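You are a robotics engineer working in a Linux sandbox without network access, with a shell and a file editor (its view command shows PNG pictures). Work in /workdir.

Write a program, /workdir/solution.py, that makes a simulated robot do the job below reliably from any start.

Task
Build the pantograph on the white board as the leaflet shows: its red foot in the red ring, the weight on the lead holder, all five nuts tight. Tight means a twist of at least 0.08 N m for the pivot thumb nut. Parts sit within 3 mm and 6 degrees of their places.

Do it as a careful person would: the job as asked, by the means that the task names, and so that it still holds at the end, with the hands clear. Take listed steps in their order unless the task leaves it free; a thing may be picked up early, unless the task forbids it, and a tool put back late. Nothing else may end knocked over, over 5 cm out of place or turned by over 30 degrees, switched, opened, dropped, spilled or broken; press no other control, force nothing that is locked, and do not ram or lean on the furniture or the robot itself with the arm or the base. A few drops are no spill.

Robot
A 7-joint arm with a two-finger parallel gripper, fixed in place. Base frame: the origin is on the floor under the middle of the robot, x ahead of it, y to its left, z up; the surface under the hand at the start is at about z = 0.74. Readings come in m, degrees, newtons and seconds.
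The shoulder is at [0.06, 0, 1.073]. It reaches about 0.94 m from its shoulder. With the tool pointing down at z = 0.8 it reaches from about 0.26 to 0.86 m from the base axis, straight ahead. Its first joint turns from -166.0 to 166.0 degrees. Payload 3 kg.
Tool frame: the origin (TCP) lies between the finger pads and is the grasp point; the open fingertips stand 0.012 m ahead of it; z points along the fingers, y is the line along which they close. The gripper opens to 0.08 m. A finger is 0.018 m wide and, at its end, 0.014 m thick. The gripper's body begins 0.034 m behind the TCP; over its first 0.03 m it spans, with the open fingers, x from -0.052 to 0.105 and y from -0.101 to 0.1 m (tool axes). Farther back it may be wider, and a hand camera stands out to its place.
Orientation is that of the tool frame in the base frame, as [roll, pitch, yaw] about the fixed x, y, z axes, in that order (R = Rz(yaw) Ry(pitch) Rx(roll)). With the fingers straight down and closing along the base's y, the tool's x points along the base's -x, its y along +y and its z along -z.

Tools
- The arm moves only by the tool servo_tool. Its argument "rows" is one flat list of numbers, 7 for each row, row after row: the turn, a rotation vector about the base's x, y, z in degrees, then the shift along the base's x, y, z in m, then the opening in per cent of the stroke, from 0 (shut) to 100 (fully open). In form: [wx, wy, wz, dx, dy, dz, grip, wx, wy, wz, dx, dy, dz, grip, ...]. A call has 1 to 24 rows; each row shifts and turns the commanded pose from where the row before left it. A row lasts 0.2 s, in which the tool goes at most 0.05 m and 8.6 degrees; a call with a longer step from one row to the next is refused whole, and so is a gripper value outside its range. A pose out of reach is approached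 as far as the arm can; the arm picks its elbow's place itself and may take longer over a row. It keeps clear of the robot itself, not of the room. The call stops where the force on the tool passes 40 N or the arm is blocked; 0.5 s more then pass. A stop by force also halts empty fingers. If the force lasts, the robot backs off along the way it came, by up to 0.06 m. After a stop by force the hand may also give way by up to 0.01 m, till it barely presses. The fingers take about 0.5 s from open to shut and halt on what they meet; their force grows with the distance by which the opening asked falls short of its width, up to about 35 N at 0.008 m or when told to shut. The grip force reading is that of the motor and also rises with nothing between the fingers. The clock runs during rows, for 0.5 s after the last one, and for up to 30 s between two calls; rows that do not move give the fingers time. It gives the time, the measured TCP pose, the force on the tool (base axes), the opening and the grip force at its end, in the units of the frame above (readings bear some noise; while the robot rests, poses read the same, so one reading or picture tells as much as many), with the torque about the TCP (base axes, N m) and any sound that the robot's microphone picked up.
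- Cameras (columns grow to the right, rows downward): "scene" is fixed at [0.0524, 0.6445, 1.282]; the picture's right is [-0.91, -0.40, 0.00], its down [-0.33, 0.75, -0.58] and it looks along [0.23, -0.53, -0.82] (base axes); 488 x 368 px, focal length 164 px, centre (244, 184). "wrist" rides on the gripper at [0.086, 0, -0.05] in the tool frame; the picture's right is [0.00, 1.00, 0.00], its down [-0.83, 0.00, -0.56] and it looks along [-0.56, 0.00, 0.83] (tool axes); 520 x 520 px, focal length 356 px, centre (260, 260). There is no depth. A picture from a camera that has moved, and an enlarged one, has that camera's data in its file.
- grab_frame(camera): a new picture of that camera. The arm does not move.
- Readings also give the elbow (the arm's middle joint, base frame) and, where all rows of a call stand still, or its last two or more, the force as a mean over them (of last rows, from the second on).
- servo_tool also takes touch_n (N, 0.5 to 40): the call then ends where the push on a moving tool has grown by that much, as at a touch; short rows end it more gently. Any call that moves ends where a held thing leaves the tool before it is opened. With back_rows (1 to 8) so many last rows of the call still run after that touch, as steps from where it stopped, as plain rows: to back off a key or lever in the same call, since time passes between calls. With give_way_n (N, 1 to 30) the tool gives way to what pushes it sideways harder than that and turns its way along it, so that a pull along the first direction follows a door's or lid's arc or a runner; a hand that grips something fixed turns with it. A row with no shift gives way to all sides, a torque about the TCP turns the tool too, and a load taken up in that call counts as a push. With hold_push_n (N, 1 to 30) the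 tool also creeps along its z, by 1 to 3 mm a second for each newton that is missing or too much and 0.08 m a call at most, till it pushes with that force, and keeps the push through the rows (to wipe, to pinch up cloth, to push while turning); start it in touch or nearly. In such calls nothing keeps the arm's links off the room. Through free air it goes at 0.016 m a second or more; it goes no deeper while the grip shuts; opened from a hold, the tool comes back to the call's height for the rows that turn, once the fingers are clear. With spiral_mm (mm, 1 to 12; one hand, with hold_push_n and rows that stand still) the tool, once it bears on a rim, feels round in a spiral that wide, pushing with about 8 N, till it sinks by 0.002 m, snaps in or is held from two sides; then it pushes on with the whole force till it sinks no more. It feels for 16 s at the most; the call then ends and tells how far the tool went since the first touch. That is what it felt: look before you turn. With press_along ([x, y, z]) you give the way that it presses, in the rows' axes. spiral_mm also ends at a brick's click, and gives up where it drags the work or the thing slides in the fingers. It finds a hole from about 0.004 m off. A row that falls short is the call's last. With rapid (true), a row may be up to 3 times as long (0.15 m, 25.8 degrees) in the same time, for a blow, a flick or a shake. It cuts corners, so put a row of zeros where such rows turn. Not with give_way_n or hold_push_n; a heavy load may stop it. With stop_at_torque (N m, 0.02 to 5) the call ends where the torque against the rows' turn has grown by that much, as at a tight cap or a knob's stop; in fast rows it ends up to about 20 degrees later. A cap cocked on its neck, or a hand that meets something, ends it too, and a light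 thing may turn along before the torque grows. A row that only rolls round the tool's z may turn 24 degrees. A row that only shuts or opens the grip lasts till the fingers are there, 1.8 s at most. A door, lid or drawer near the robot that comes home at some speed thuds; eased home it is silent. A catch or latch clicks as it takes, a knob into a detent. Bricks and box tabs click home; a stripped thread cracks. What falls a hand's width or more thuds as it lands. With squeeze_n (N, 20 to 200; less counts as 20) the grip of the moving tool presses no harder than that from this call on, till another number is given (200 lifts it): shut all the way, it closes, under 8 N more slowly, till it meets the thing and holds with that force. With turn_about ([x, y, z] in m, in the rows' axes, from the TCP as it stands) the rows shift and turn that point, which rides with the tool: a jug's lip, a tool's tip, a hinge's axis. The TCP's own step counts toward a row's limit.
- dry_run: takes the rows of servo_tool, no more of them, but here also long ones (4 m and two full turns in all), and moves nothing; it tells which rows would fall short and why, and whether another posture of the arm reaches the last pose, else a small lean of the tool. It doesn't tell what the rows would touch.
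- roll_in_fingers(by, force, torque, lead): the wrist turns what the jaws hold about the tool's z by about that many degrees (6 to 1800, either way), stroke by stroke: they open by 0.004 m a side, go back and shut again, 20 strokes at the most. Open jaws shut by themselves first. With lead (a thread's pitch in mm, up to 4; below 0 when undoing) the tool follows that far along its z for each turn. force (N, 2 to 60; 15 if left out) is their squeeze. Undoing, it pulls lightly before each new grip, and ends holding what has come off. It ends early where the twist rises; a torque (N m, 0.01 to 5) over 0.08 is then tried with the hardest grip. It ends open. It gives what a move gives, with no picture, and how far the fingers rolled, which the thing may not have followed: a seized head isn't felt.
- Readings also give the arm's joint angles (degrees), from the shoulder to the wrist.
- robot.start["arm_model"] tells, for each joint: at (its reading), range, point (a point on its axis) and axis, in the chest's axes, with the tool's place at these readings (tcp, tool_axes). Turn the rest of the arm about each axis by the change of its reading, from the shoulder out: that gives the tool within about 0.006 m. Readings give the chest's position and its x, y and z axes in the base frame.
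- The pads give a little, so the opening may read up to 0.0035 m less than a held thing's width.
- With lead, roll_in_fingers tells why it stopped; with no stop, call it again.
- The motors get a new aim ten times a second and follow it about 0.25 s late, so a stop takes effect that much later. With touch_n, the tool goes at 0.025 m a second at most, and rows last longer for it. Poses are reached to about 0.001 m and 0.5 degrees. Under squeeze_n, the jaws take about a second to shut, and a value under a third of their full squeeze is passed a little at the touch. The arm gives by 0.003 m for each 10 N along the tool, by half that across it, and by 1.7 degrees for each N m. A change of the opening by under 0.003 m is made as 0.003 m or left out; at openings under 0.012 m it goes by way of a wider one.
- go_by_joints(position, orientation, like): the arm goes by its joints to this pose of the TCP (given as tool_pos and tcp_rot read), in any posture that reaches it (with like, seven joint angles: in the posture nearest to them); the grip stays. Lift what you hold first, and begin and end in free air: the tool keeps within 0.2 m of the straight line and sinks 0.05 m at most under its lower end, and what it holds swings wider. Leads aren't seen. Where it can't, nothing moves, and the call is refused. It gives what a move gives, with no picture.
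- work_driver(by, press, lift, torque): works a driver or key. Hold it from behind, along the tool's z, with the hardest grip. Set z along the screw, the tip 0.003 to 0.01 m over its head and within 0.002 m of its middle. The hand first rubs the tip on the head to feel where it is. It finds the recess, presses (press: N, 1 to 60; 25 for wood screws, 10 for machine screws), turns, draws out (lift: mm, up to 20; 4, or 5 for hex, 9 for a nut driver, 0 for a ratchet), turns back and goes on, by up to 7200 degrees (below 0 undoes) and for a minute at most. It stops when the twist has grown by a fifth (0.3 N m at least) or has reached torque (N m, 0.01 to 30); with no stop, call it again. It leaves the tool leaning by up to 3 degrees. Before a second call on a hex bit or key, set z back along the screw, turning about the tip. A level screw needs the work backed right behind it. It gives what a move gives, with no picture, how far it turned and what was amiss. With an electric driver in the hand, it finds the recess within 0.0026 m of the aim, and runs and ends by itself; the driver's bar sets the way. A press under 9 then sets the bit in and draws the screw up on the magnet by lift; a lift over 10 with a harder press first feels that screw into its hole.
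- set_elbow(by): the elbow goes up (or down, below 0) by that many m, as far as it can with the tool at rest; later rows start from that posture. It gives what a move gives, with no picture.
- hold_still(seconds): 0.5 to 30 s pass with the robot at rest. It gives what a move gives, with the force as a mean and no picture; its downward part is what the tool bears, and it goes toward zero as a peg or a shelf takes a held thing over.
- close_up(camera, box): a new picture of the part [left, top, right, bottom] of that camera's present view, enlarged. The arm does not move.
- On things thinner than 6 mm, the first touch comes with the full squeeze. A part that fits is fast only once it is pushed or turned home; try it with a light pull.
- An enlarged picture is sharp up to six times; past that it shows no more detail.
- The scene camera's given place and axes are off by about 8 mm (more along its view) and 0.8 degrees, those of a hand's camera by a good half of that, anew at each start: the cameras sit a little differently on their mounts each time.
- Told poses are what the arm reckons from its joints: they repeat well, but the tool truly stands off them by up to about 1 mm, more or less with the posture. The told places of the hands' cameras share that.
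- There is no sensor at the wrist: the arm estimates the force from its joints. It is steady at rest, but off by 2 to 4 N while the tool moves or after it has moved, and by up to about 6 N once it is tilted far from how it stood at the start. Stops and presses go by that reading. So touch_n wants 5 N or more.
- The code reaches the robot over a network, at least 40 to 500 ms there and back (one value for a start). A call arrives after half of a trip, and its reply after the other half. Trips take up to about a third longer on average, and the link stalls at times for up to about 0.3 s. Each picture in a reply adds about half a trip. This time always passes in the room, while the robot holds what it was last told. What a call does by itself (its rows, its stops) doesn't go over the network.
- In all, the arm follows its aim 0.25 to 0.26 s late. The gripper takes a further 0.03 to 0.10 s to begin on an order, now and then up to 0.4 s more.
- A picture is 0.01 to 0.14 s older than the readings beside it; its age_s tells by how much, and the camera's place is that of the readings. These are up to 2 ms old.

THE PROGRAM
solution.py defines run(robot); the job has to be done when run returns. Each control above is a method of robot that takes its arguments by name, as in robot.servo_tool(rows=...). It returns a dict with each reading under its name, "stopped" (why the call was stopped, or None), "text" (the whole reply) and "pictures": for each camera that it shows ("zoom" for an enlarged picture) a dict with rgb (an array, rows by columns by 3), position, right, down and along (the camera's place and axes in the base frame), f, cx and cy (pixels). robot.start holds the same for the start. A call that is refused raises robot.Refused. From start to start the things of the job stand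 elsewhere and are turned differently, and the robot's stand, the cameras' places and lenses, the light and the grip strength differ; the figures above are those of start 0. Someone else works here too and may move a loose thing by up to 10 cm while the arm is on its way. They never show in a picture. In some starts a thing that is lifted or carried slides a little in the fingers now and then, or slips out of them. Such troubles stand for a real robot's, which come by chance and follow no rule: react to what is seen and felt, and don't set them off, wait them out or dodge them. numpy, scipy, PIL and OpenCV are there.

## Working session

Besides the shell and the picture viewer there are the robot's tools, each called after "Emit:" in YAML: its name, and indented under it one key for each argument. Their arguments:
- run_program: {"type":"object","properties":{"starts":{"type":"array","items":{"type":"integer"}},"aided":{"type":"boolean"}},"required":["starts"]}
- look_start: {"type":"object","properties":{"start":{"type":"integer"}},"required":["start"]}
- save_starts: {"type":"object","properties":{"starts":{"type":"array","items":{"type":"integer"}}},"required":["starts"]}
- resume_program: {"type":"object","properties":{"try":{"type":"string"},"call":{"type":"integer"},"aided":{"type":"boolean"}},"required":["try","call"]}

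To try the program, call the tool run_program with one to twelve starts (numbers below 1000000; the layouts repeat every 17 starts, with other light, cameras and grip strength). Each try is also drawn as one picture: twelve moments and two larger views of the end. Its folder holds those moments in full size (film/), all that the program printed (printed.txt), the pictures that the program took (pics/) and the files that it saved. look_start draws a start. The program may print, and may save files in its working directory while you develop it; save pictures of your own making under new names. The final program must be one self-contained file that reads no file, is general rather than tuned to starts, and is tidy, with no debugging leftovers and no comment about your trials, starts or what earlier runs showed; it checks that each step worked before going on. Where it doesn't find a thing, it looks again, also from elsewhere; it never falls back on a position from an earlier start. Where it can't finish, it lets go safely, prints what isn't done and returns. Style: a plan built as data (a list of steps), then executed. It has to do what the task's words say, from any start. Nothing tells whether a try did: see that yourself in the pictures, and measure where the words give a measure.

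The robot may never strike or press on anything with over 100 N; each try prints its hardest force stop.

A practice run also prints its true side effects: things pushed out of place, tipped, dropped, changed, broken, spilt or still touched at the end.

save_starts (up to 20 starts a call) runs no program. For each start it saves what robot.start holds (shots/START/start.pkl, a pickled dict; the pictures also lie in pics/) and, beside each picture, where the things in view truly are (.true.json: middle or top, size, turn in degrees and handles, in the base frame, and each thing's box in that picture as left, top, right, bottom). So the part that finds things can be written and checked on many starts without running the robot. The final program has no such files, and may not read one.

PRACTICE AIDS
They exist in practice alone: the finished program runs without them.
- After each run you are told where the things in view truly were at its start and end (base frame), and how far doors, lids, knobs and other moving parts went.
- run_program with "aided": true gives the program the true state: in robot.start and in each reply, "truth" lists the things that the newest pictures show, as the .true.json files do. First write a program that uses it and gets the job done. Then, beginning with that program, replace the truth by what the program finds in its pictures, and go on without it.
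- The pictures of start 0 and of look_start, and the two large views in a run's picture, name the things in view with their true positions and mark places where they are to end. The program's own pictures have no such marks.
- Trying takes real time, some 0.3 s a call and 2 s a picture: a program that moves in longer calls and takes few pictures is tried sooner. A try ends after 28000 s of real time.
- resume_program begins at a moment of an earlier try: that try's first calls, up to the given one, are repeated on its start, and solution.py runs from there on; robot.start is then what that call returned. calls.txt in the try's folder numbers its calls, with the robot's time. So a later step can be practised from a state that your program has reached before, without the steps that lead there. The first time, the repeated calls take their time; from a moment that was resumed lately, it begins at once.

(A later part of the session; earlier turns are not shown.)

```bash
cd /workdir; cat dev/src/c_board.py dev/src/d_shapes.py
```

```text
# ---------------------------------------------------------------------------------------------
# Finding the board and calibrating the camera on its printed outline
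# ---------------------------------------------------------------------------------------------

# Where the camera looks, its heading from straight out, and the hand's lean.
CALIBRATION_VIEWS = [((0, 0), 0, 25), ((110, 0), -85, 20), ((110, 0), 0, 0), ((-110, 0), 0, -10),
                     ((-90, 0), 90, 10), ((0, 0), 175, 25), ((70, 0), 175, 0)]


def outline_samples():
    """Points on the long printed lines, clear of crossings, post and drawing, and their directions."""
    lines = []
    for a, b in ((POST, APEX), (APEX, LEAD), (RING, RIGHT), (RING, LEFT)):
        along = unit(b - a)
        for side in (-1, 1):
            lines.append((a + side * OUTLINE_HALF * np.array([-along[1], along[0]]), along, np.linalg.norm(b - a)))
    points, directions = [], []
    for start, along, length in lines:
        for s in np.arange(0, length, 4.0):
            p = start + s * along
            crossing = any(abs(along @ d) < 0.9 and abs(d[0] * (p - o)[1] - d[1] * (p - o)[0]) < 6
                           for o, d, _ in lines)
            joint = min(np.linalg.norm(p - j) for j in (LEFT, RIGHT, APEX)) < 25
            if not (crossing or joint or np.linalg.norm(p - POST) < 35 or np.linalg.norm(p - RING) < 55):
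                points.append([*p, 0.0])
                directions.append([*along, 0.0])
    return np.array(points), np.array(directions)


def plane_grid(centre, half, z, step):
    xs = np.arange(centre[0] - half[0], centre[0] + half[0], step)
    ys = np.arange(centre[1] - half[1], centre[1] + half[1], step)
    x, y = np.meshgrid(xs, ys)
    return np.stack([x, y, np.broadcast_to(z, x.shape)], -1)


def match_outline(view, yaws=range(0, 360, 2)):
    """The share of the outline that shows at its best place in this view, and that place."""
    red = cv2.GaussianBlur(view.log[..., 0], (0, 0), 0.6)
    ridge = cv2.morphologyEx(red, cv2.MORPH_BLACKHAT, np.ones((7, 7), np.uint8))
    paper = cv2.dilate(cv2.GaussianBlur(view.log, (0, 0), 1.5), np.ones((5, 5), np.uint8))
    white = paper[..., 2].copy() - paper[..., 0] > -0.45
    lines = np.clip((ridge - 0.06) / 0.06, 0, 1) * white
    step, reach = 2.0, 110
    axis = view.camera[:3, 2]
    middle = view.eye - axis * view.eye[2] / axis[2]
    grid = plane_grid(middle, (500, 500), 0.0, step)
    flat = sample(cv2.dilate(lines.astype(np.float32), np.ones((2, 2), np.uint8)), view.project(grid))
    flat = cv2.dilate(flat * view.sees(grid), np.ones((3, 3), np.uint8))
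    flat = cv2.GaussianBlur(flat, (0, 0), 1.0)
    points, directions = outline_samples()
    across = np.cross(UP, directions)
    best = (0.0, np.eye(4))
    for yaw in yaws:
        kernel = np.zeros((2 * reach + 1, 2 * reach + 1), np.float32)
        for offset, weight in ((0, 1.0), (-12, -0.5), (12, -0.5)):
            cells = np.round((points + offset * across) @ turn([0, 0, yaw]).T / step).astype(int) + reach
            np.add.at(kernel, (cells[:, 1], cells[:, 0]), weight / len(points))
        score = cv2.filter2D(flat, -1, kernel, borderType=cv2.BORDER_CONSTANT)
        cell = np.unravel_index(score.argmax(), score.shape)
        if score[cell] > best[0]:
            best = (float(score[cell]), flat_pose(grid[cell], 0.0, yaw))
    return best


def image_normals(view, points, directions):
    pixels = view.project(points)
    along = unit(view.project(points + 0.1 * directions) - pixels)
    return pixels, along, np.stack([-along[:, 1], along[:, 0]], -1)


def peak_offsets(profiles, index):
    """Parabolic refinement of one peak in each row."""
    rows, index = np.arange(len(index)), index.clip(1, profiles.shape[1] - 2)
    before, at, after = (profiles[rows, index + k] for k in (-1, 0, 1))
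    return index + np.clip(0.5 * (before - after) / np.minimum(before - 2 * at + after, -1e-9), -1, 1)


def find_lines(view, points, directions, reach):
    """For each point of the outline: whether a thin dark line is near it, where, and its normal."""
    pixels, along, normals = image_normals(view, points, directions)
    offsets = np.arange(-reach - 4, reach + 4.01, 0.25)
    across = pixels[:, None] + offsets[None, :, None] * normals[:, None]
    red = np.ascontiguousarray(view.log[..., 0])
    profiles = cv2.GaussianBlur(sum(sample(red, across + k * along[:, None]) for k in (-1, 0, 1)) / 3, (0, 1), 2.5)
    before, at, after = profiles[:, :-32], profiles[:, 16:-16], profiles[:, 32:]
    depth = (before + after) / 2 - at
    index = depth.argmax(1)
    found = (np.minimum(before, after) - at)[np.arange(len(index)), index] > 0.05
    offset = offsets[16] + 0.25 * peak_offsets(depth, index)
    return found & view.sees(points, 8) & ~view.behind_blockers(points), pixels + offset[:, None] * normals, normals


def calibrate(arm, views, reaches, height_doubt=0.01, sightings=(), seek=False):
    """Fits the board's pose and the camera's mounting error to the views. Returns the worst view's median miss.

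    Sightings are pairs of a close view and the pixel at which it shows the middle of the ring.
    With seek, the outline is first sought all over each view.
    """
    points, directions = outline_samples()
    first_kit, first_correction = arm.kit, arm.correction
    prior = np.array([30, 30, height_doubt, 10] + ([8] * 3 + [1] * 3 if len(views) > 2 else [0.01] * 6) + [1, 1])

    def place(x):
        arm.kit = first_kit @ flat_pose(x[:2], x[2], x[3])
        arm.correction = first_correction @ pose(x[4:7], turn(x[7:10]))
        for view in views + [view for view, _ in sightings]:
            view.camera = inverse(arm.kit) @ view.told @ arm.correction
            view.tool = inverse(arm.kit) @ view.told @ inverse(arm.mount)

    def misses(x, seen):
        place(x)
        ring_top = np.add(RING_SEAT.middle, [*(RING + x[10:]), 0])
        return np.concatenate([((view.project(points[ok]) - pixels[ok]) * normals[ok]).sum(1)
                               for view, (ok, pixels, normals) in zip(views, seen)] + [x / prior]
                              + [(view.project(ring_top) - pixel) * 356 / view.focal for view, pixel in sightings] * 60)

    x = np.zeros(12)
    place(x)
    starts = [apply(match_outline(view, range(-3, 4))[1], points) if seek else points for view in views]
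    for reach in reaches:
        seen = [find_lines(view, start, directions, reach) for view, start in zip(views, starts)]
        fit = least_squares(misses, x, args=(seen,), loss="soft_l1", f_scale=0.4)
        x, starts = fit.x, [points] * len(views)
        place(x)
    counts = [np.count_nonzero(ok) for ok, _, _ in seen]
    print("calibrated", [round(c / max(1, np.count_nonzero(v.sees(points, 8) & ~v.behind_blockers(points))), 2) for c, v in zip(counts, views)], [round(float(np.median(np.abs(m))), 2) if len(m) else None for m in np.split(fit.fun, np.cumsum(counts))[:-1]], file=_log)  #DBG
    if min(counts) < 20 or sum(counts) < 0.45 * sum(np.count_nonzero(~view.behind_blockers(points)) for view in views):
        return np.inf
    return max(np.median(np.abs(miss)) for miss in np.split(fit.fun, np.cumsum(counts))[:-1])


def lock_on(arm, view, least=0.45):
    """Sets the kit's frame on the outline, wherever this view shows the least share of it. Tells whether it does."""
    before, (score, place) = arm.kit, match_outline(view)
    print("outline", round(score, 2), file=_log)  #DBG
    arm.kit = before @ place
    if score > least and calibrate(arm, [view], (8, 5, 3)) < 1.3:
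        return True
    arm.kit = before
    return False


def follow_board(arm, view):
    """Sets the kit's frame anew on the outline in this view, should the board have slid. Tells whether it fits."""
    return calibrate(arm, [view], (5, 3)) < 1.0 or lock_on(arm, view, 0.0)


def find_board(arm):
    """Looks round over the table till the printed outline shows."""
    arm.kit, arm.correction = OVER_TABLE, np.eye(4)
    first = arm.outward(arm.tool[:3, 3])
    arm.grip(80.0)
    for swing in (None, 0, 30, -30, 60, -60, 90, -90):
        if swing is not None:
            heading = float(np.clip(first + swing, -100, 100))
            place = SHOULDER * [1, 1, 0] + 420 * towards(heading) + 370 * UP
            here = arm.aim
            arm.move(pose([*here[:2, 3], max(here[2, 3], 340)], here[:3, :3]), pose(place, hand_rotation(heading, 12)))
        if lock_on(arm, arm.photo()):
            return
    raise Trouble("the drawing board was not found")


def view_board(arm):
    """Finds the board, calibrates on views of its outline from all round, and returns them."""
    for distance in (230, 270, 250):
        find_board(arm)
        views, mounts = [], []
        for target, heading, lean in CALIBRATION_VIEWS:
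            arm.move(arm.looking([*target, 0], distance + 2 * lean, arm.outward([0, 0]) + heading, lean))
            views.append(arm.photo())
            mounts.append(inverse(tool_pose(arm.reply)) @ views[-1].told)
            if len(views) == 1:
                lock_on(arm, views[0])
        mounts = np.array(mounts)
        arm.mount = pose(mounts[:, :3, 3].mean(0), Rotation.from_matrix(mounts[:, :3, :3]).mean().as_matrix())
        if calibrate(arm, views, (8, 8, 4), 3.0, seek=True) < 1.1:
            return views
    raise Trouble("the camera could not be calibrated on the board")


def feel_board(arm):
    """Sets the board's height by a light touch of the fingertips."""
    arm.opening = 30.0
    for spot in ((0, 15), (-120, 60)):
        level = pose([*spot, FINGERTIP], hand_rotation(arm.outward(spot)))
        arm.move(raised(level, 60), raised(level, 25))
        arm.photo()
        arm.move(raised(level, 7), step=5)
        touched = arm.move(raised(level, -7), step=0.7, touch_n=6)
        height = arm.tool[2, 3] - FINGERTIP
        arm.move(raised(level, 60))
        if touched and abs(height) < 6:
            arm.kit = raised(arm.kit, height)
            return
    raise Trouble("the board was not felt where it was seen")


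def sight_ring(arm):
    """Sightings of the ring from close above it, with the wrist rolled three ways."""
    arm.opening, sightings = 60.0, []
    for heading in (185, 50, -85):
        arm.move(pose([*RING, 32], hand_rotation(arm.outward(RING) + heading)))
        view = arm.photo([*RING, 4], 16)
        place, fit = locate_near([view], RING_SEAT, flat_pose(RING, 0), (5, 5, 0), [4, 4, 0.01, 0.01, 0.01, 0.01])
        if fit > 0.7:
            sightings.append((view, view.project(apply(place, RING_SEAT.middle))))
    arm.move(raised(arm.aim, 50))
    return sightings


def measure_board(arm):
    """Finds the board, and ties the camera, the fingers and the kit's frame together."""
    views = view_board(arm)
    feel_board(arm)
    calibrate(arm, views, (8, 4))
    if calibrate(arm, views, (4, 3), sightings=sight_ring(arm)) > 1.6:
        raise Trouble("the camera could not be calibrated on the ring")
    print("touched", 0, arm.kit[:3, 3].round(2), round(bearing(arm.kit[:3, 0]), 2), arm.camera_in_tool[:3, 3].round(2), turn_of(arm.correction[:3, :3]).round(2), file=_log)  #DBG


# ---------------------------------------------------------------------------------------------
# Shapes of the parts
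# ---------------------------------------------------------------------------------------------

@dataclass(frozen=True, eq=False)
class Shape:
    """A part in its own frame: z is up from its underside, x runs along a bar from its first hole or stud."""
    name: str
    middle: tuple
    slabs: tuple = ()    # x from, x to, half width, z from, z to
    drums: tuple = ()    # x, radius, z from, z to
    circles: tuple = ()  # x, radius, z, weight
    width: float = 0.0   # between the fingers
    colour: str = ""
    marks: tuple = ()    # x, radius, z and colour of rings that tell its ends apart
    top: float = 0.0     # height of its top face over the floor, as it lies in the kit
    grip: float = 0.0    # how far ahead of the TCP its middle is held
    most_lean: float = 180.0  # of the hand, while it puts the part on

    def hides(self, eye, points, skin=0.2):
        """Whether the part's own body lies on the line of sight to each point."""
        rays = points - eye + 1e-9
        hidden = np.zeros(len(points), bool)
        for x0, x1, half, z0, z1 in self.slabs:
            a = (np.array([x0, -half, z0]) + skin - eye) / rays
            b = (np.array([x1, half, z1]) - skin - eye) / rays
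            enter, leave = np.minimum(a, b).max(1), np.maximum(a, b).min(1)
            hidden |= (enter < leave) & (enter < 1) & (leave > 0)
        for x, radius, z0, z1 in self.drums:
            start = eye[:2] - [x, 0]
            square = (rays[:, :2] ** 2).sum(1)
            nearest = -(rays[:, :2] @ start) / square
            spread = nearest ** 2 - (start @ start - (radius - skin) ** 2) / square
            half = np.sqrt(spread.clip(0))
            a, b = (z0 + skin - eye[2]) / rays[:, 2], (z1 - skin - eye[2]) / rays[:, 2]
            enter, leave = np.maximum(nearest - half, np.minimum(a, b)), np.minimum(nearest + half, np.maximum(a, b))
            hidden |= (enter < leave) & (enter < 1) & (leave > 0)
        return hidden

    def edges(self, eye):
        """Points, directions and weights of the edges that show from this eye."""
        pieces = []

        def line(a, b, spacing, outward=None):
            a, b = np.array(a, float), np.array(b, float)
            count = int(np.clip(np.linalg.norm(b - a) / spacing, 2, 60))
            points = a + (np.arange(count)[:, None] + 0.5) / count * (b - a)
            points, weight = points[~self.hides(eye, points)], 1.0
            if outward is not None:
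                normal = unit(np.cross(b - a, a - eye))
                normal *= np.sign(normal @ outward)
                if (normal * outward).min() < -1e-9:
                    normal, weight = unit(outward), 0.5
                points = points + ROUNDING * (normal - outward)
            pieces.append(np.c_[points, np.tile([*unit(b - a), weight], (len(points), 1))])

        for x0, x1, half, z0, z1 in self.slabs:
            for z, up in ((z0, -1), (z1, 1)):
                for x, side in ((x0, -1), (x1, 1)):
                    line((x0, side * half, z), (x1, side * half, z), 4.0, np.array([0, side, up]))
                    line((x, 1 - half, z), (x, half - 1, z), 2.0, np.array([side, 0, up]))
        for x, radius, z0, z1 in self.drums:
            distance = np.hypot(eye[0] - x, eye[1])
            if distance > 0.25 * abs(eye[2] - z1) + radius:
                for side in (-1, 1):
                    foot = [x, 0, 0] + radius * towards(
                        bearing(eye[:2] - [x, 0]) + side * np.degrees(np.arccos(radius / distance)))
                    line(foot + z0 * UP, foot + z1 * UP, 1.5)
        for x, radius, z, weight in self.circles:
            angles = np.linspace(0, 2 * np.pi, int(12 + 3 * radius), endpoint=False)
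            c, s, one = np.cos(angles), np.sin(angles), np.ones(len(angles))
            circle = np.c_[x + radius * c, radius * s, z * one, -s, c, 0 * one, weight * one]
            pieces.append(circle[~self.hides(eye, circle[:, :3])])
        edges = np.concatenate(pieces)
        return edges[:, :3], edges[:, 3:6], edges[:, 6]

    def boxes(self):
        return np.array([((x0, -half, z0), (x1, half, z1)) for x0, x1, half, z0, z1 in self.slabs]
                        + [((x - r, -r, z0), (x + r, r, z1)) for x, r, z0, z1 in self.drums], float)

    @property
    def size(self):
        return np.ptp(self.hull(), axis=0).max()

    def core(self):
        """Points inside the part, over which its colour shows from any side."""
        if self.slabs:
            return np.linspace((15, 0, BAR_THICK / 2), (2 * self.middle[0] - 15, 0, BAR_THICK / 2), 20)
        if self is HOLDER:
            return np.linspace((0, 0, 16), (0, 0, 52), 12)
        return ring(0, 0.35 * self.width, self.middle[2] + 0.5)

    @lru_cache(maxsize=None)
    def hull(self, spacing=4.0):
        """Points all over the part's outside."""
        points = []
        for x0, x1, half, z0, z1 in self.slabs:
            points.append(box_points((x0, -half, z0), (x1, half, z1), spacing))
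        for x, radius, z0, z1 in self.drums:
            points += [ring(x, share * radius, z) for share in (0.4, 1)
                       for z in np.linspace(z0, z1, int((z1 - z0) / spacing) + 2)]
        return np.concatenate(points)


def ring(x, radius, z):
    return np.array([x, 0, z]) + radius * np.array([towards(angle) for angle in range(0, 360, 20)])


def box_points(low, high, spacing):
    axes = [np.linspace(a, b, int(np.ceil(abs(b - a) / spacing)) + 1) for a, b in zip(low, high)]
    points = np.stack(np.meshgrid(*axes), -1).reshape(-1, 3)
    return points[((points == low) | (points == high)).any(1)]


BAR_THICK, ROUNDING, STUD_TOP = 7.0, 1.2, 23.0


def stud_circles(x, base=BAR_THICK, top=STUD_TOP):
    return (x, 3.0, max(base, top - 8), 0.7), (x, 3.0, top - 1.5, 1.0), (x, 1.9, top, 1.0)


def hole_circles(x, radius, top, weight=1.5):
    return (x, radius, top, weight), (x, radius, 0.0, weight)


LONG_PALE = Shape(
    "long pale bar", (120, 0, 3.5), width=22.0, grip=4.0, colour="pale", top=15.0,
    marks=((120, 1.5, 19, "grey"), (240, 1.5, 19, "grey")),
    slabs=((-11, 251, 11, 0, 7),),
    drums=((120, 3, 7, 21.3), (240, 3, 7, 21.3), (120, 9, -8, 0), (240, 9, -8, 0)),
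    circles=hole_circles(0, 3.4, 7) + stud_circles(120) + stud_circles(240))
SHORT_PALE = Shape(
    "short pale bar", (60, 0, 3.5), width=22.0, grip=4.0, colour="pale", top=15.0,
    marks=((0, 8, 7, "red"), (120, 1.5, 19, "grey")),
    slabs=((-11.3, 11.3, 11.3, -0.2, 7.2), (11.3, 131, 11, 0, 7)),
    drums=((0, 3, 7, 21.3), (120, 3, 7, 21.3), (0, 5, -8, 0), (120, 9, -8, 0)),
    circles=stud_circles(0) + stud_circles(120))
LONG_DARK = Shape(
    "long dark bar", (120, 0, 3.5), width=22.0, grip=3.5, colour="dark", top=28.0, marks=((240, 8, 18, "brass"),),
    slabs=((-11, 253, 11, 0, 7),),
    drums=((240, 9.5, -6, 18), (214, 5, -19, 0)),
    circles=hole_circles(0, 3.4, 7) + hole_circles(120, 3.4, 7)
    + ((240, 9.5, 18, 1.0), (240, 6.3, 18, 1.0), (240, 9.5, 7, 1.0)))
SHORT_DARK = Shape(
    "short dark bar", (60, 0, 3.5), width=22.0, grip=3.5, colour="dark", top=19.0,
    slabs=((-11, 131, 11, 0, 7),),
    circles=hole_circles(0, 3.4, 7) + hole_circles(120, 3.4, 7))
WASHER = Shape(
    "washer", (0, 0, 2), width=19.0, grip=7.5, most_lean=35.0, colour="black", top=12.0, drums=((0, 9.5, 0, 4),),
    circles=((0, 9.5, 0, 1.0), (0, 9.5, 4, 1.0)) + hole_circles(0, 3.3, 4, 0.7))
NUT = Shape(
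    "nut", (0, 0, 7), width=24.0, grip=6.5, most_lean=4.0, colour="brass", top=12.0,
    drums=((0, 11.9, 3.7, 11.3), (0, 11.2, 3, 12), (0, 7, 0, 3)),
    circles=((0, 11.3, 12, 1.0), (0, 11.8, 3.5, 1.0), (0, 7, 0, 1.0)) + hole_circles(0, 3.25, 12))
WEIGHT = Shape(
    "weight", (0, 0, 6), width=28.0, grip=7.5, most_lean=45.0, colour="grey", top=12.0, drums=((0, 14, 0, 12),),
    circles=((0, 14, 0, 0.6), (0, 14, 12, 1.0)) + hole_circles(0, 4.35, 12))
HOLDER = Shape(
    "lead holder", (0, 0, 48), width=12.0, grip=6.0, colour="blue", top=48.0, marks=((0, 1.5, 76, "grey"),),
    drums=((0, 6, 14, 57.6), (0, 4, 57.6, 78), (0, 0.9, 0, 4)),
    circles=((0, 6, 57.4, 1.0), (0, 4, 58, 0.5), (0, 4, 73.8, 1.0), (0, 3.4, 79.3, 1.0), (0, 6, 14, 2.0)))
DISCS = (WASHER, NUT, WEIGHT)

# What the parts go onto. Each stands on the board's plane, and its middle is the point to look at.
POST_SEAT = Shape(
    "post", (0, 0, 12), drums=((0, 12, 0, 2), (0, 9, 2, 8), (0, 3, 8, 18.3)),
    circles=((0, 12, 2, 1.0), (0, 9, 8, 1.0)) + stud_circles(0, 8, 20))
RING_SEAT = Shape(
    "ring", (0, 0, 4), drums=((0, 8.5, 0, 4),), circles=((0, 8.5, 0, 0.7), (0, 8.5, 4, 1.0), (0, 5.6, 4, 1.0)))
BARE_STUD = Shape("stud", (0, 0, 24), drums=((0, 3, 15, 29.3),), circles=stud_circles(0, 15, 31))
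WASHER_STUD = Shape(
    "stud with its washer", (0, 0, 24), drums=((0, 9.5, 15, 19), (0, 3, 19, 29.3)),
    circles=((0, 9.5, 19, 0.4), (0, 9.5, 15, 0.4)) + stud_circles(0, 19, 31))
STUD_TIP = Shape("stud in its hole", (0, 0, 28), drums=((0, 3, 26, 29.3),), circles=stud_circles(0, 26, 31))
POST_TIP = Shape("post in its hole", (0, 0, 17), drums=((0, 3, 15, 18.3),), circles=stud_circles(0, 15, 20))
SLEEVE = Shape(
    "sleeve", (0, 0, 35), drums=((0, 9.5, 26, 37),), circles=((0, 9.5, 37, 1.0), (0, 6.3, 37, 1.0), (0, 9.5, 26, 0.7)))
HOLDER_TOP = Shape(
    "lead holder's top", (0, 0, 70), drums=((0, 6, 48, 57.6), (0, 4, 57.6, 78)), circles=HOLDER.circles[:4])
```

```bash
cd /workdir; cat dev/src/e_fit.py dev/src/f_spot.py
```

```text
# ---------------------------------------------------------------------------------------------
# Fitting shapes to pictures
# ---------------------------------------------------------------------------------------------

def colour_boost(log):
    """Stresses changes of hue over those of light and shade."""
    grey = log.mean(-1, keepdims=True)
    return ((grey + 2.5 * (log - grey)) / np.sqrt(3)).astype(np.float32)


def edge_field(image, blur, faint=0.07):
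    """The doubled direction of the edge at each pixel; its length nears 1 for any clear edge."""
    smooth = cv2.GaussianBlur(image, (0, 0), blur)
    scale = 2.5 * np.hypot(blur, 1.0) / 8
    gx, gy = scale * cv2.Sobel(smooth, -1, 1, 0), scale * cv2.Sobel(smooth, -1, 0, 1)
    xx, yy, xy = (gx * gx).sum(-1), (gy * gy).sum(-1), (gx * gy).sum(-1)
    return (np.dstack([xx - yy, 2 * xy]) / (xx + yy + faint ** 2)[..., None]).astype(np.float32)


def field_of(view, blur):
    blur = round(float(np.clip(blur, 0.7, 8)) * 2) / 2
    if blur not in view.fields:
        view.fields[blur] = edge_field(colour_boost(view.log), blur)
    return view.fields[blur]


def doubled(normals):
    return np.stack([normals[..., 0] ** 2 - normals[..., 1] ** 2, 2 * normals[..., 0] * normals[..., 1]], -1)


def pixels_per_mm(view, points):
    return view.focal / np.maximum((points - view.eye) @ view.camera[:3, 2], 20.0)


def visible_edges(view, shape, place):
    """The shape's edges that this view shows: points in its own frame, in the kit's, directions and weights."""
    local, directions, weights = shape.edges(apply(inverse(place), view.eye))
    points = apply(place, local)
    shown = view.sees(points, 3) & ~view.behind_blockers(points)
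    return local[shown], points[shown], directions[shown] @ place[:3, :3].T, weights[shown]


def edge_scores(view, shape, place, offsets, tolerance):
    """How well the shape's edges lie on the picture's, from -1 to 1, for each shift of the shape."""
    _, points, directions, weights = visible_edges(view, shape, place)
    if len(points) < 8:
        return np.zeros(len(offsets))
    field = field_of(view, 0.5 * tolerance * np.median(pixels_per_mm(view, points)))
    wanted = doubled(image_normals(view, points, directions)[2]) * weights[:, None]
    return np.einsum("ijk,jk->i", sample(field, view.project(points + offsets[:, None])), wanted) / weights.sum()


def share_shown(view, shape, place):
    return len(visible_edges(view, shape, place)[0]) / max(1, len(shape.edges(apply(inverse(place), view.eye))[0]))


def nearest_edges(view, points, directions, reach):
    """The clearest edge within reach of each point: where it is, its normal and how much it counts."""
    pixels, along, normals = image_normals(view, points, directions)
    scale = pixels_per_mm(view, points)
    span = np.maximum(reach * scale, 2.0)
    steps = np.linspace(-1, 1, 33)
    smooth = view.smooth(np.clip(np.median(span) / 8, 0.7, 3.0))
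    across = pixels[:, None] + (span[:, None] * steps)[..., None] * normals[:, None]
    half = np.maximum(span / 8, 1.0)[:, None, None] * normals[:, None]
    side = np.maximum(0.25 * scale, 1.0)[:, None, None] * along[:, None]
    change = sum(sample(smooth, across + half + k * side) - sample(smooth, across - half + k * side) for k in (-1, 0, 1))
    strength = np.linalg.norm(change, axis=-1) / 3
    crest = np.zeros(strength.shape, bool)
    crest[:, 1:-1] = (strength[:, 1:-1] >= strength[:, :-2]) & (strength[:, 1:-1] > strength[:, 2:])
    merit = crest * np.sqrt(strength) * np.exp(-0.8 * steps ** 2)
    index = merit.argmax(1)
    contrast = (crest * strength)[np.arange(len(index)), index]
    offset = span * (peak_offsets(strength, index) / 16 - 1)
    return pixels + offset[:, None] * normals, normals, contrast ** 2 / (contrast ** 2 + 0.04 ** 2)


def moved(place, pivot, x):
    """The pose after a shift and a turn about the pivot, both in the shape's own axes."""
    rotation = turn(x[3:])
    return place @ pose(x[:3] + pivot - rotation @ pivot, rotation)


def refine(views, shape, place, doubt, reaches=(1.6, 1.0, 0.6, 0.4), expected=None):
    """Draws the shape onto the nearest edges. Doubt is how far it may shift and turn from the expected pose."""
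    pivot, doubt = np.array(shape.middle, float), np.asarray(doubt, float)
    expected = place if expected is None else expected
    change = inverse(expected) @ place
    x = np.r_[apply(change, pivot) - pivot, turn_of(change[:3, :3])]
    for reach in reaches:
        place, seen = moved(expected, pivot, x), []
        for view in views:
            local, points, directions, weights = visible_edges(view, shape, place)
            if len(points) >= 8:
                pixels, normals, clear = nearest_edges(view, points, directions, reach)
                scale = pixels_per_mm(view, points)
                seen.append((view, local, pixels, normals / scale[:, None], weights * clear / (0.15 ** 2 + scale ** -2)))
        if not seen:
            break

        def misses(y):
            there = moved(expected, pivot, y)
            return np.concatenate([((v.project(apply(there, p)) - q) * n).sum(1) for v, p, q, n, _ in seen])

        weights = np.concatenate([s[4] for s in seen])
        for _ in range(4):
            miss = misses(x)
            slope = np.stack([(misses(x + 0.01 * e) - miss) / 0.01 for e in np.eye(6)], 1)
            trust = weights / (1 + (miss / (0.35 * reach)) ** 2) ** 2
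            x = x - np.linalg.solve(slope.T @ (slope * trust[:, None]) + np.diag(doubt ** -2.0),
                                    slope.T @ (miss * trust) + x / doubt ** 2)
    return moved(expected, pivot, x)


def agreement(views, shape, place, tolerance=0.3):
    """The share of the shape's edges that have a like edge of the pictures right on them."""
    hits = total = 0.0
    for view in views:
        _, points, directions, weights = visible_edges(view, shape, place)
        if len(points) >= 8:
            scale = pixels_per_mm(view, points)
            found, normals, clear = nearest_edges(view, points, directions, 2 * tolerance)
            miss = np.linalg.norm(found - view.project(points), axis=1) / np.maximum(tolerance * scale, 1.0)
            aligned = (sample(field_of(view, 0.2 * np.median(scale)), found[None])[0] * doubled(normals)).sum(1)
            hits += (weights * clear * np.exp(-0.5 * miss ** 4) * (2.5 * aligned).clip(0, 1)).sum()
            total += weights.sum()
    return hits / max(total, 15.0)


def lattice(extents, step, axes=np.eye(3)):
    """Shifts by whole steps, up to these extents either way along the axes."""
    ticks = [step * np.arange(-(extent // step), extent // step + 1) for extent in extents]
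    return np.stack(np.meshgrid(*ticks), -1).reshape(-1, 3) @ axes.T


def best_shift(views, shape, place, offsets, step):
    scores = sum(edge_scores(view, shape, place, offsets, step) for view in views)
    return scores.max(), shifted(place, offsets[scores.argmax()])


def best_fit(views, shape, coarse, doubt, step, tries, expected=None, judge=agreement):
    """Refines the best few of the scored poses. Returns the one that agrees best with the views, and how well."""
    coarse = sorted(coarse, key=lambda entry: -entry[0])[:tries]
    reaches = [reach for reach in (4.0, 2.5, 1.6, 1.0, 0.6, 0.4) if reach <= 2 * step]
    fits = [refine(views, shape, guess, doubt, reaches, expected) for _, guess in coarse]
    scores = [judge(views, shape, fit) for fit in fits]
    return fits[int(np.argmax(scores))], max(scores)


def locate_near(views, shape, expected, extents, doubt, swings=(0,)):
    """The shape's pose within the extents of the expected one, along the kit's axes, and its agreement."""
    guesses = [posed(shape, apply(expected, shape.middle), turn(swing * UP) @ expected[:3, :3]) for swing in swings]
    coarse = [best_shift(views, shape, guess, lattice(extents, 0.8), 0.8) for guess in guesses]
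    return best_fit(views, shape, coarse, doubt, 0.8, 3, expected)


def locate(views, shape, guesses, across, along, doubt, step=1.0, tries=3, judge=agreement):
    """The pose near one of the guesses, across and along the line of sight, that fits best, and its agreement."""
    outline = apply(guesses[0], shape.hull(20.0))
    views = sorted(views, key=lambda view: -round(view.sees(outline).mean(), 1))

    def sight(place):
        ray = unit(apply(place, shape.middle) - views[0].eye)
        side = unit(np.cross(views[0].camera[:3, 1], ray))
        return np.array([side, np.cross(ray, side), ray]).T

    coarse = []
    for guess in guesses:
        guess = best_shift(views[:1], shape, guess, lattice((across, across, 0), step, sight(guess)), step)[1]
        coarse.append(best_shift(views, shape, guess, lattice((step, 0, along), step, sight(guess)), step))
    return best_fit(views, shape, coarse, doubt, step, tries, judge=judge)


def locate_in_hand(view, shape, hold):
    """The pose of a part that may have slid and tipped between the pads since it sat there so, and its agreement."""
    before, pads = view.tool @ hold, apply(inverse(hold), (0, 0, shape.grip))

    def unlikely(place):
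        slide, twist = apply(place, pads) - apply(before, pads), gap(before, place)[1]
        return np.linalg.norm(slide) / 100 + np.linalg.norm(twist) / 160

    def judge(views, shape, place):
        return agreement(views, shape, place) - unlikely(place)

    def search(turns, extents, step):
        offsets = lattice(extents, step, view.tool[:3, :3])
        found = [best_shift([view], shape, moved(before, pads, np.r_[0, 0, 0, turned]), offsets, step) for turned in turns]
        return [(score - unlikely(place), place) for score, place in found]

    near = best_fit([view], shape, [(1.0, before)] + search([(0, 0, 0)], (2.4, 1.6, 0.8), 0.8),
                    [1.5, 1, 0.5, 0.5, 2, 0.5], 0.8, 2, judge=judge)
    if near[1] > 0.78:
        return near
    sideways = np.array((0, 0, 1) if shape.slabs else (4, 0, 0))
    coarse = (search([(0, pitch, 0) for pitch in range(-30, 31, 2)], (10, 1, 10), 1.0)
              + search([side * sideways + (0, pitch, 0) for side in (-1, 1) for pitch in (-2, 0, 2)], (3, 2, 3), 1.0))
    far = best_fit([view], shape, coarse, [4, 1, 4, 2, 6, 1], 1.0, 6, judge=judge)
    return far if far[1] > near[1] + 0.03 else near


def upright(axis):
    """The least turn that takes the z axis to this axis."""
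    hinge = np.cross(UP, axis)
    return turn(angle_between(UP, axis) * (unit(hinge) if np.linalg.norm(hinge) > 1e-6 else np.array([1.0, 0, 0])))


def posed(shape, middle, rotation):
    return pose(np.asarray(middle) - rotation @ np.array(shape.middle, float), rotation)


def all_directions(count):
    z = 1 - 2 * np.arange(count) / (count - 1)
    return [np.sqrt(1 - h * h) * towards(137.508 * k) + h * UP for k, h in enumerate(z)]


# ---------------------------------------------------------------------------------------------
# Spotting parts in wide views
# ---------------------------------------------------------------------------------------------

SEARCH_LOW, SEARCH_HIGH = np.array([-540.0, -215.0]), np.array([540.0, 230.0])

# Log red over green, green over blue and green, against those of the tray, and their spreads.
COLOURS = {
    "pale": ((0.04, 0.04, -0.1), (0.08, 0.10, 0.7)),
    "dark": ((0.14, -0.06, -0.7), (0.06, 0.08, 0.45)),
    "brass": ((0.08, 0.65, -0.3), (0.15, 0.24, 0.9)),
    "grey": ((-0.11, -0.20, -0.4), (0.055, 0.08, 0.6)),
    "black": ((-0.14, -0.27, -1.4), (0.08, 0.10, 0.4)),
    "blue": ((-0.38, -0.78, -0.9), (0.22, 0.2, 0.7)),
    "red": ((0.8, -0.3, -0.9), (0.3, 0.25, 0.9)),
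}


def tones(log):
    return np.stack([log[..., 0] - log[..., 1], log[..., 1] - log[..., 2], log[..., 1]], -1)


def tray_tone(views):
    """The colour of the bare tray, which all other colours are judged against."""
    points = np.concatenate([plane_grid((x, 0), (105, 160), TRAY_Z, 5).reshape(-1, 3) for x in (-320, 320)])
    seen = np.concatenate([tones(sample(v.log, v.project(points)[None])[0])[v.sees(points)] for v in views])
    return np.array([np.median(seen[:, 0]), np.median(seen[:, 1]), np.percentile(seen[:, 2], 70)])


def likeness(log, colour, tone):
    middle, spread = COLOURS[colour]
    return np.exp(-0.5 * (((tones(log) - tone - middle) / spread) ** 2).sum(-1)).astype(np.float32)


def colour_at(views, points, colour, tone):
    """How like the colour these points are, in the view where they are most like it."""
    values = [likeness(sample(v.log, v.project(points)[None])[0], colour, tone)[v.sees(points) & ~v.behind_blockers(points)]
              for v in views]
    return max([float(v.mean()) for v in values if len(v) >= 3], default=0.0)


def overhead(views, shape, tone, step):
    """The views redrawn from above at the height of the shape's top: grid, likeness of colour and edge field."""
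    z = TRAY_Z + shape.top
    coarse = plane_grid((SEARCH_LOW + SEARCH_HIGH) / 2, (SEARCH_HIGH - SEARCH_LOW) / 2, z, 10.0).reshape(-1, 3)
    covered = coarse[np.any([view.inside(view.project(coarse)) for view in views], 0)]
    low, high = covered[:, :2].min(0), covered[:, :2].max(0)
    grid = plane_grid((low + high) / 2, (high - low) / 2 + 10, z, step)
    if shape in DISCS:
        grid[..., 2] = resting_height(shape, grid[..., :2], 25) + shape.hull()[:, 2].max()
    layers, total = 0.0, 1e-6
    for view in views:
        log = sample(view.log, view.project(grid))
        shown = cv2.erode(view.sees(grid).astype(np.float32), np.ones((5, 5), np.uint8))
        weight = (shown * unit(view.eye - grid)[..., 2] ** 8)[..., None].astype(np.float32)
        layers = layers + weight * np.dstack([likeness(log, shape.colour, tone), edge_field(colour_boost(log), 1.0)])
        total = total + weight
    layers = layers / total
    return grid, layers[..., 0].copy(), layers[..., 1:].copy()


def peaks(score, least, apart, most=12):
    score, found = score.copy(), []
    while len(found) < most and score.max() > least:
        row, column = np.unravel_index(score.argmax(), score.shape)
        found.append((float(score[row, column]), row, column))
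        cv2.circle(score, (int(column), int(row)), int(apart), -1.0, -1)
    return found


def spot_round(views, shape, tone):
    """Scores and middles of what looks like this round part, by its colour and its rim."""
    grid, like, field = overhead(views, shape, tone, 1.0)
    radius = shape.width / 2
    x, y = np.meshgrid(*[np.arange(-24.0, 25.0)] * 2)
    distance = np.hypot(x, y) + 1e-6

    def mean_over(image, mask, weights=1.0):
        kernel = (mask * weights / mask.sum()).astype(np.float32)
        return cv2.filter2D(image, -1, kernel, borderType=cv2.BORDER_CONSTANT)

    score = (mean_over(like, (distance < radius - 1) & (distance > 0.4 * radius))
             - mean_over(like, (distance > radius + 5) & (distance < radius + 9)))
    if shape is not HOLDER:
        wanted = doubled(np.dstack([x, y]) / distance[..., None])
        score += sum(mean_over(field[..., k], np.abs(distance - radius) < 0.8, wanted[..., k]) for k in (0, 1))
    return [(value, grid[row, column], 0.0) for value, row, column in peaks(score, 0.3, 1.5 * radius + 4)]


def on_kerb(middle, yaw):
    """Whether a strip that lies so would be a margin of the tray or an edge of the board."""
    x, y = np.abs(middle[:2])
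    if abs(wrap(2 * yaw)) < 24:
        return y > BOARD_HALF[1] - 9
    return abs(wrap(2 * yaw)) > 156 and (abs(x - BOARD_HALF[0]) < 10 or x > TRAY_HALF[0] - 10)


def spot_bar(views, shape, tone, step=1.5):
    """Scores, middles and bearings of what looks like this bar, flat or on edge, by its four edges and its colour."""
    grid, like, field = overhead(views, shape, tone, step)
    length = (shape.slabs[-1][1] - shape.slabs[0][0]) / step
    rows, columns = like.shape
    size = int(np.hypot(rows, columns))
    best, yaws = np.zeros(like.shape, np.float32), np.zeros(like.shape)
    for yaw in np.arange(0, 180, 180 / length * 1.5):
        warp = cv2.getRotationMatrix2D((columns / 2, rows / 2), yaw, 1.0)
        warp[:, 2] += ((size - columns) / 2, (size - rows) / 2)
        across = cv2.warpAffine(field @ doubled(towards(yaw)).astype(np.float32), warp, (size, size))
        along = cv2.blur(-across, (int(length), 1))
        colour = cv2.blur(cv2.warpAffine(like, warp, (size, size)), (int(length), 1))
        score = 0.0
        for width, weight in ((shape.width, 1.0), (15.0, 0.85), (9.0, 0.85)):
            half = width / 2 / step
            sides = [np.roll(along, round(k * half), 0) for k in (-1, 1)]
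            ends = sum(np.roll(cv2.blur(across, (3, int(2 * half))), round(k * length / 2), 1) for k in (-1, 1))
            inner = np.minimum(2 * cv2.blur(colour, (1, int(1.5 * half))), 1)
            score = np.maximum(score, weight * inner * (0.4 * sum(sides) + 0.5 * np.minimum(*sides) + 0.3 * ends))
        score = cv2.warpAffine(score, warp, (columns, rows), flags=cv2.WARP_INVERSE_MAP | cv2.INTER_LINEAR)
        yaws[score > best] = yaw
        best = np.maximum(best, score)
    spots = [(value, grid[row, column], yaws[row, column]) for value, row, column in peaks(best, 0.35, 20, 16)]
    return sorted(((value * (0.65 if on_kerb(middle, yaw) else 1), middle, yaw) for value, middle, yaw in spots),
                  key=lambda spot: -spot[0])
```

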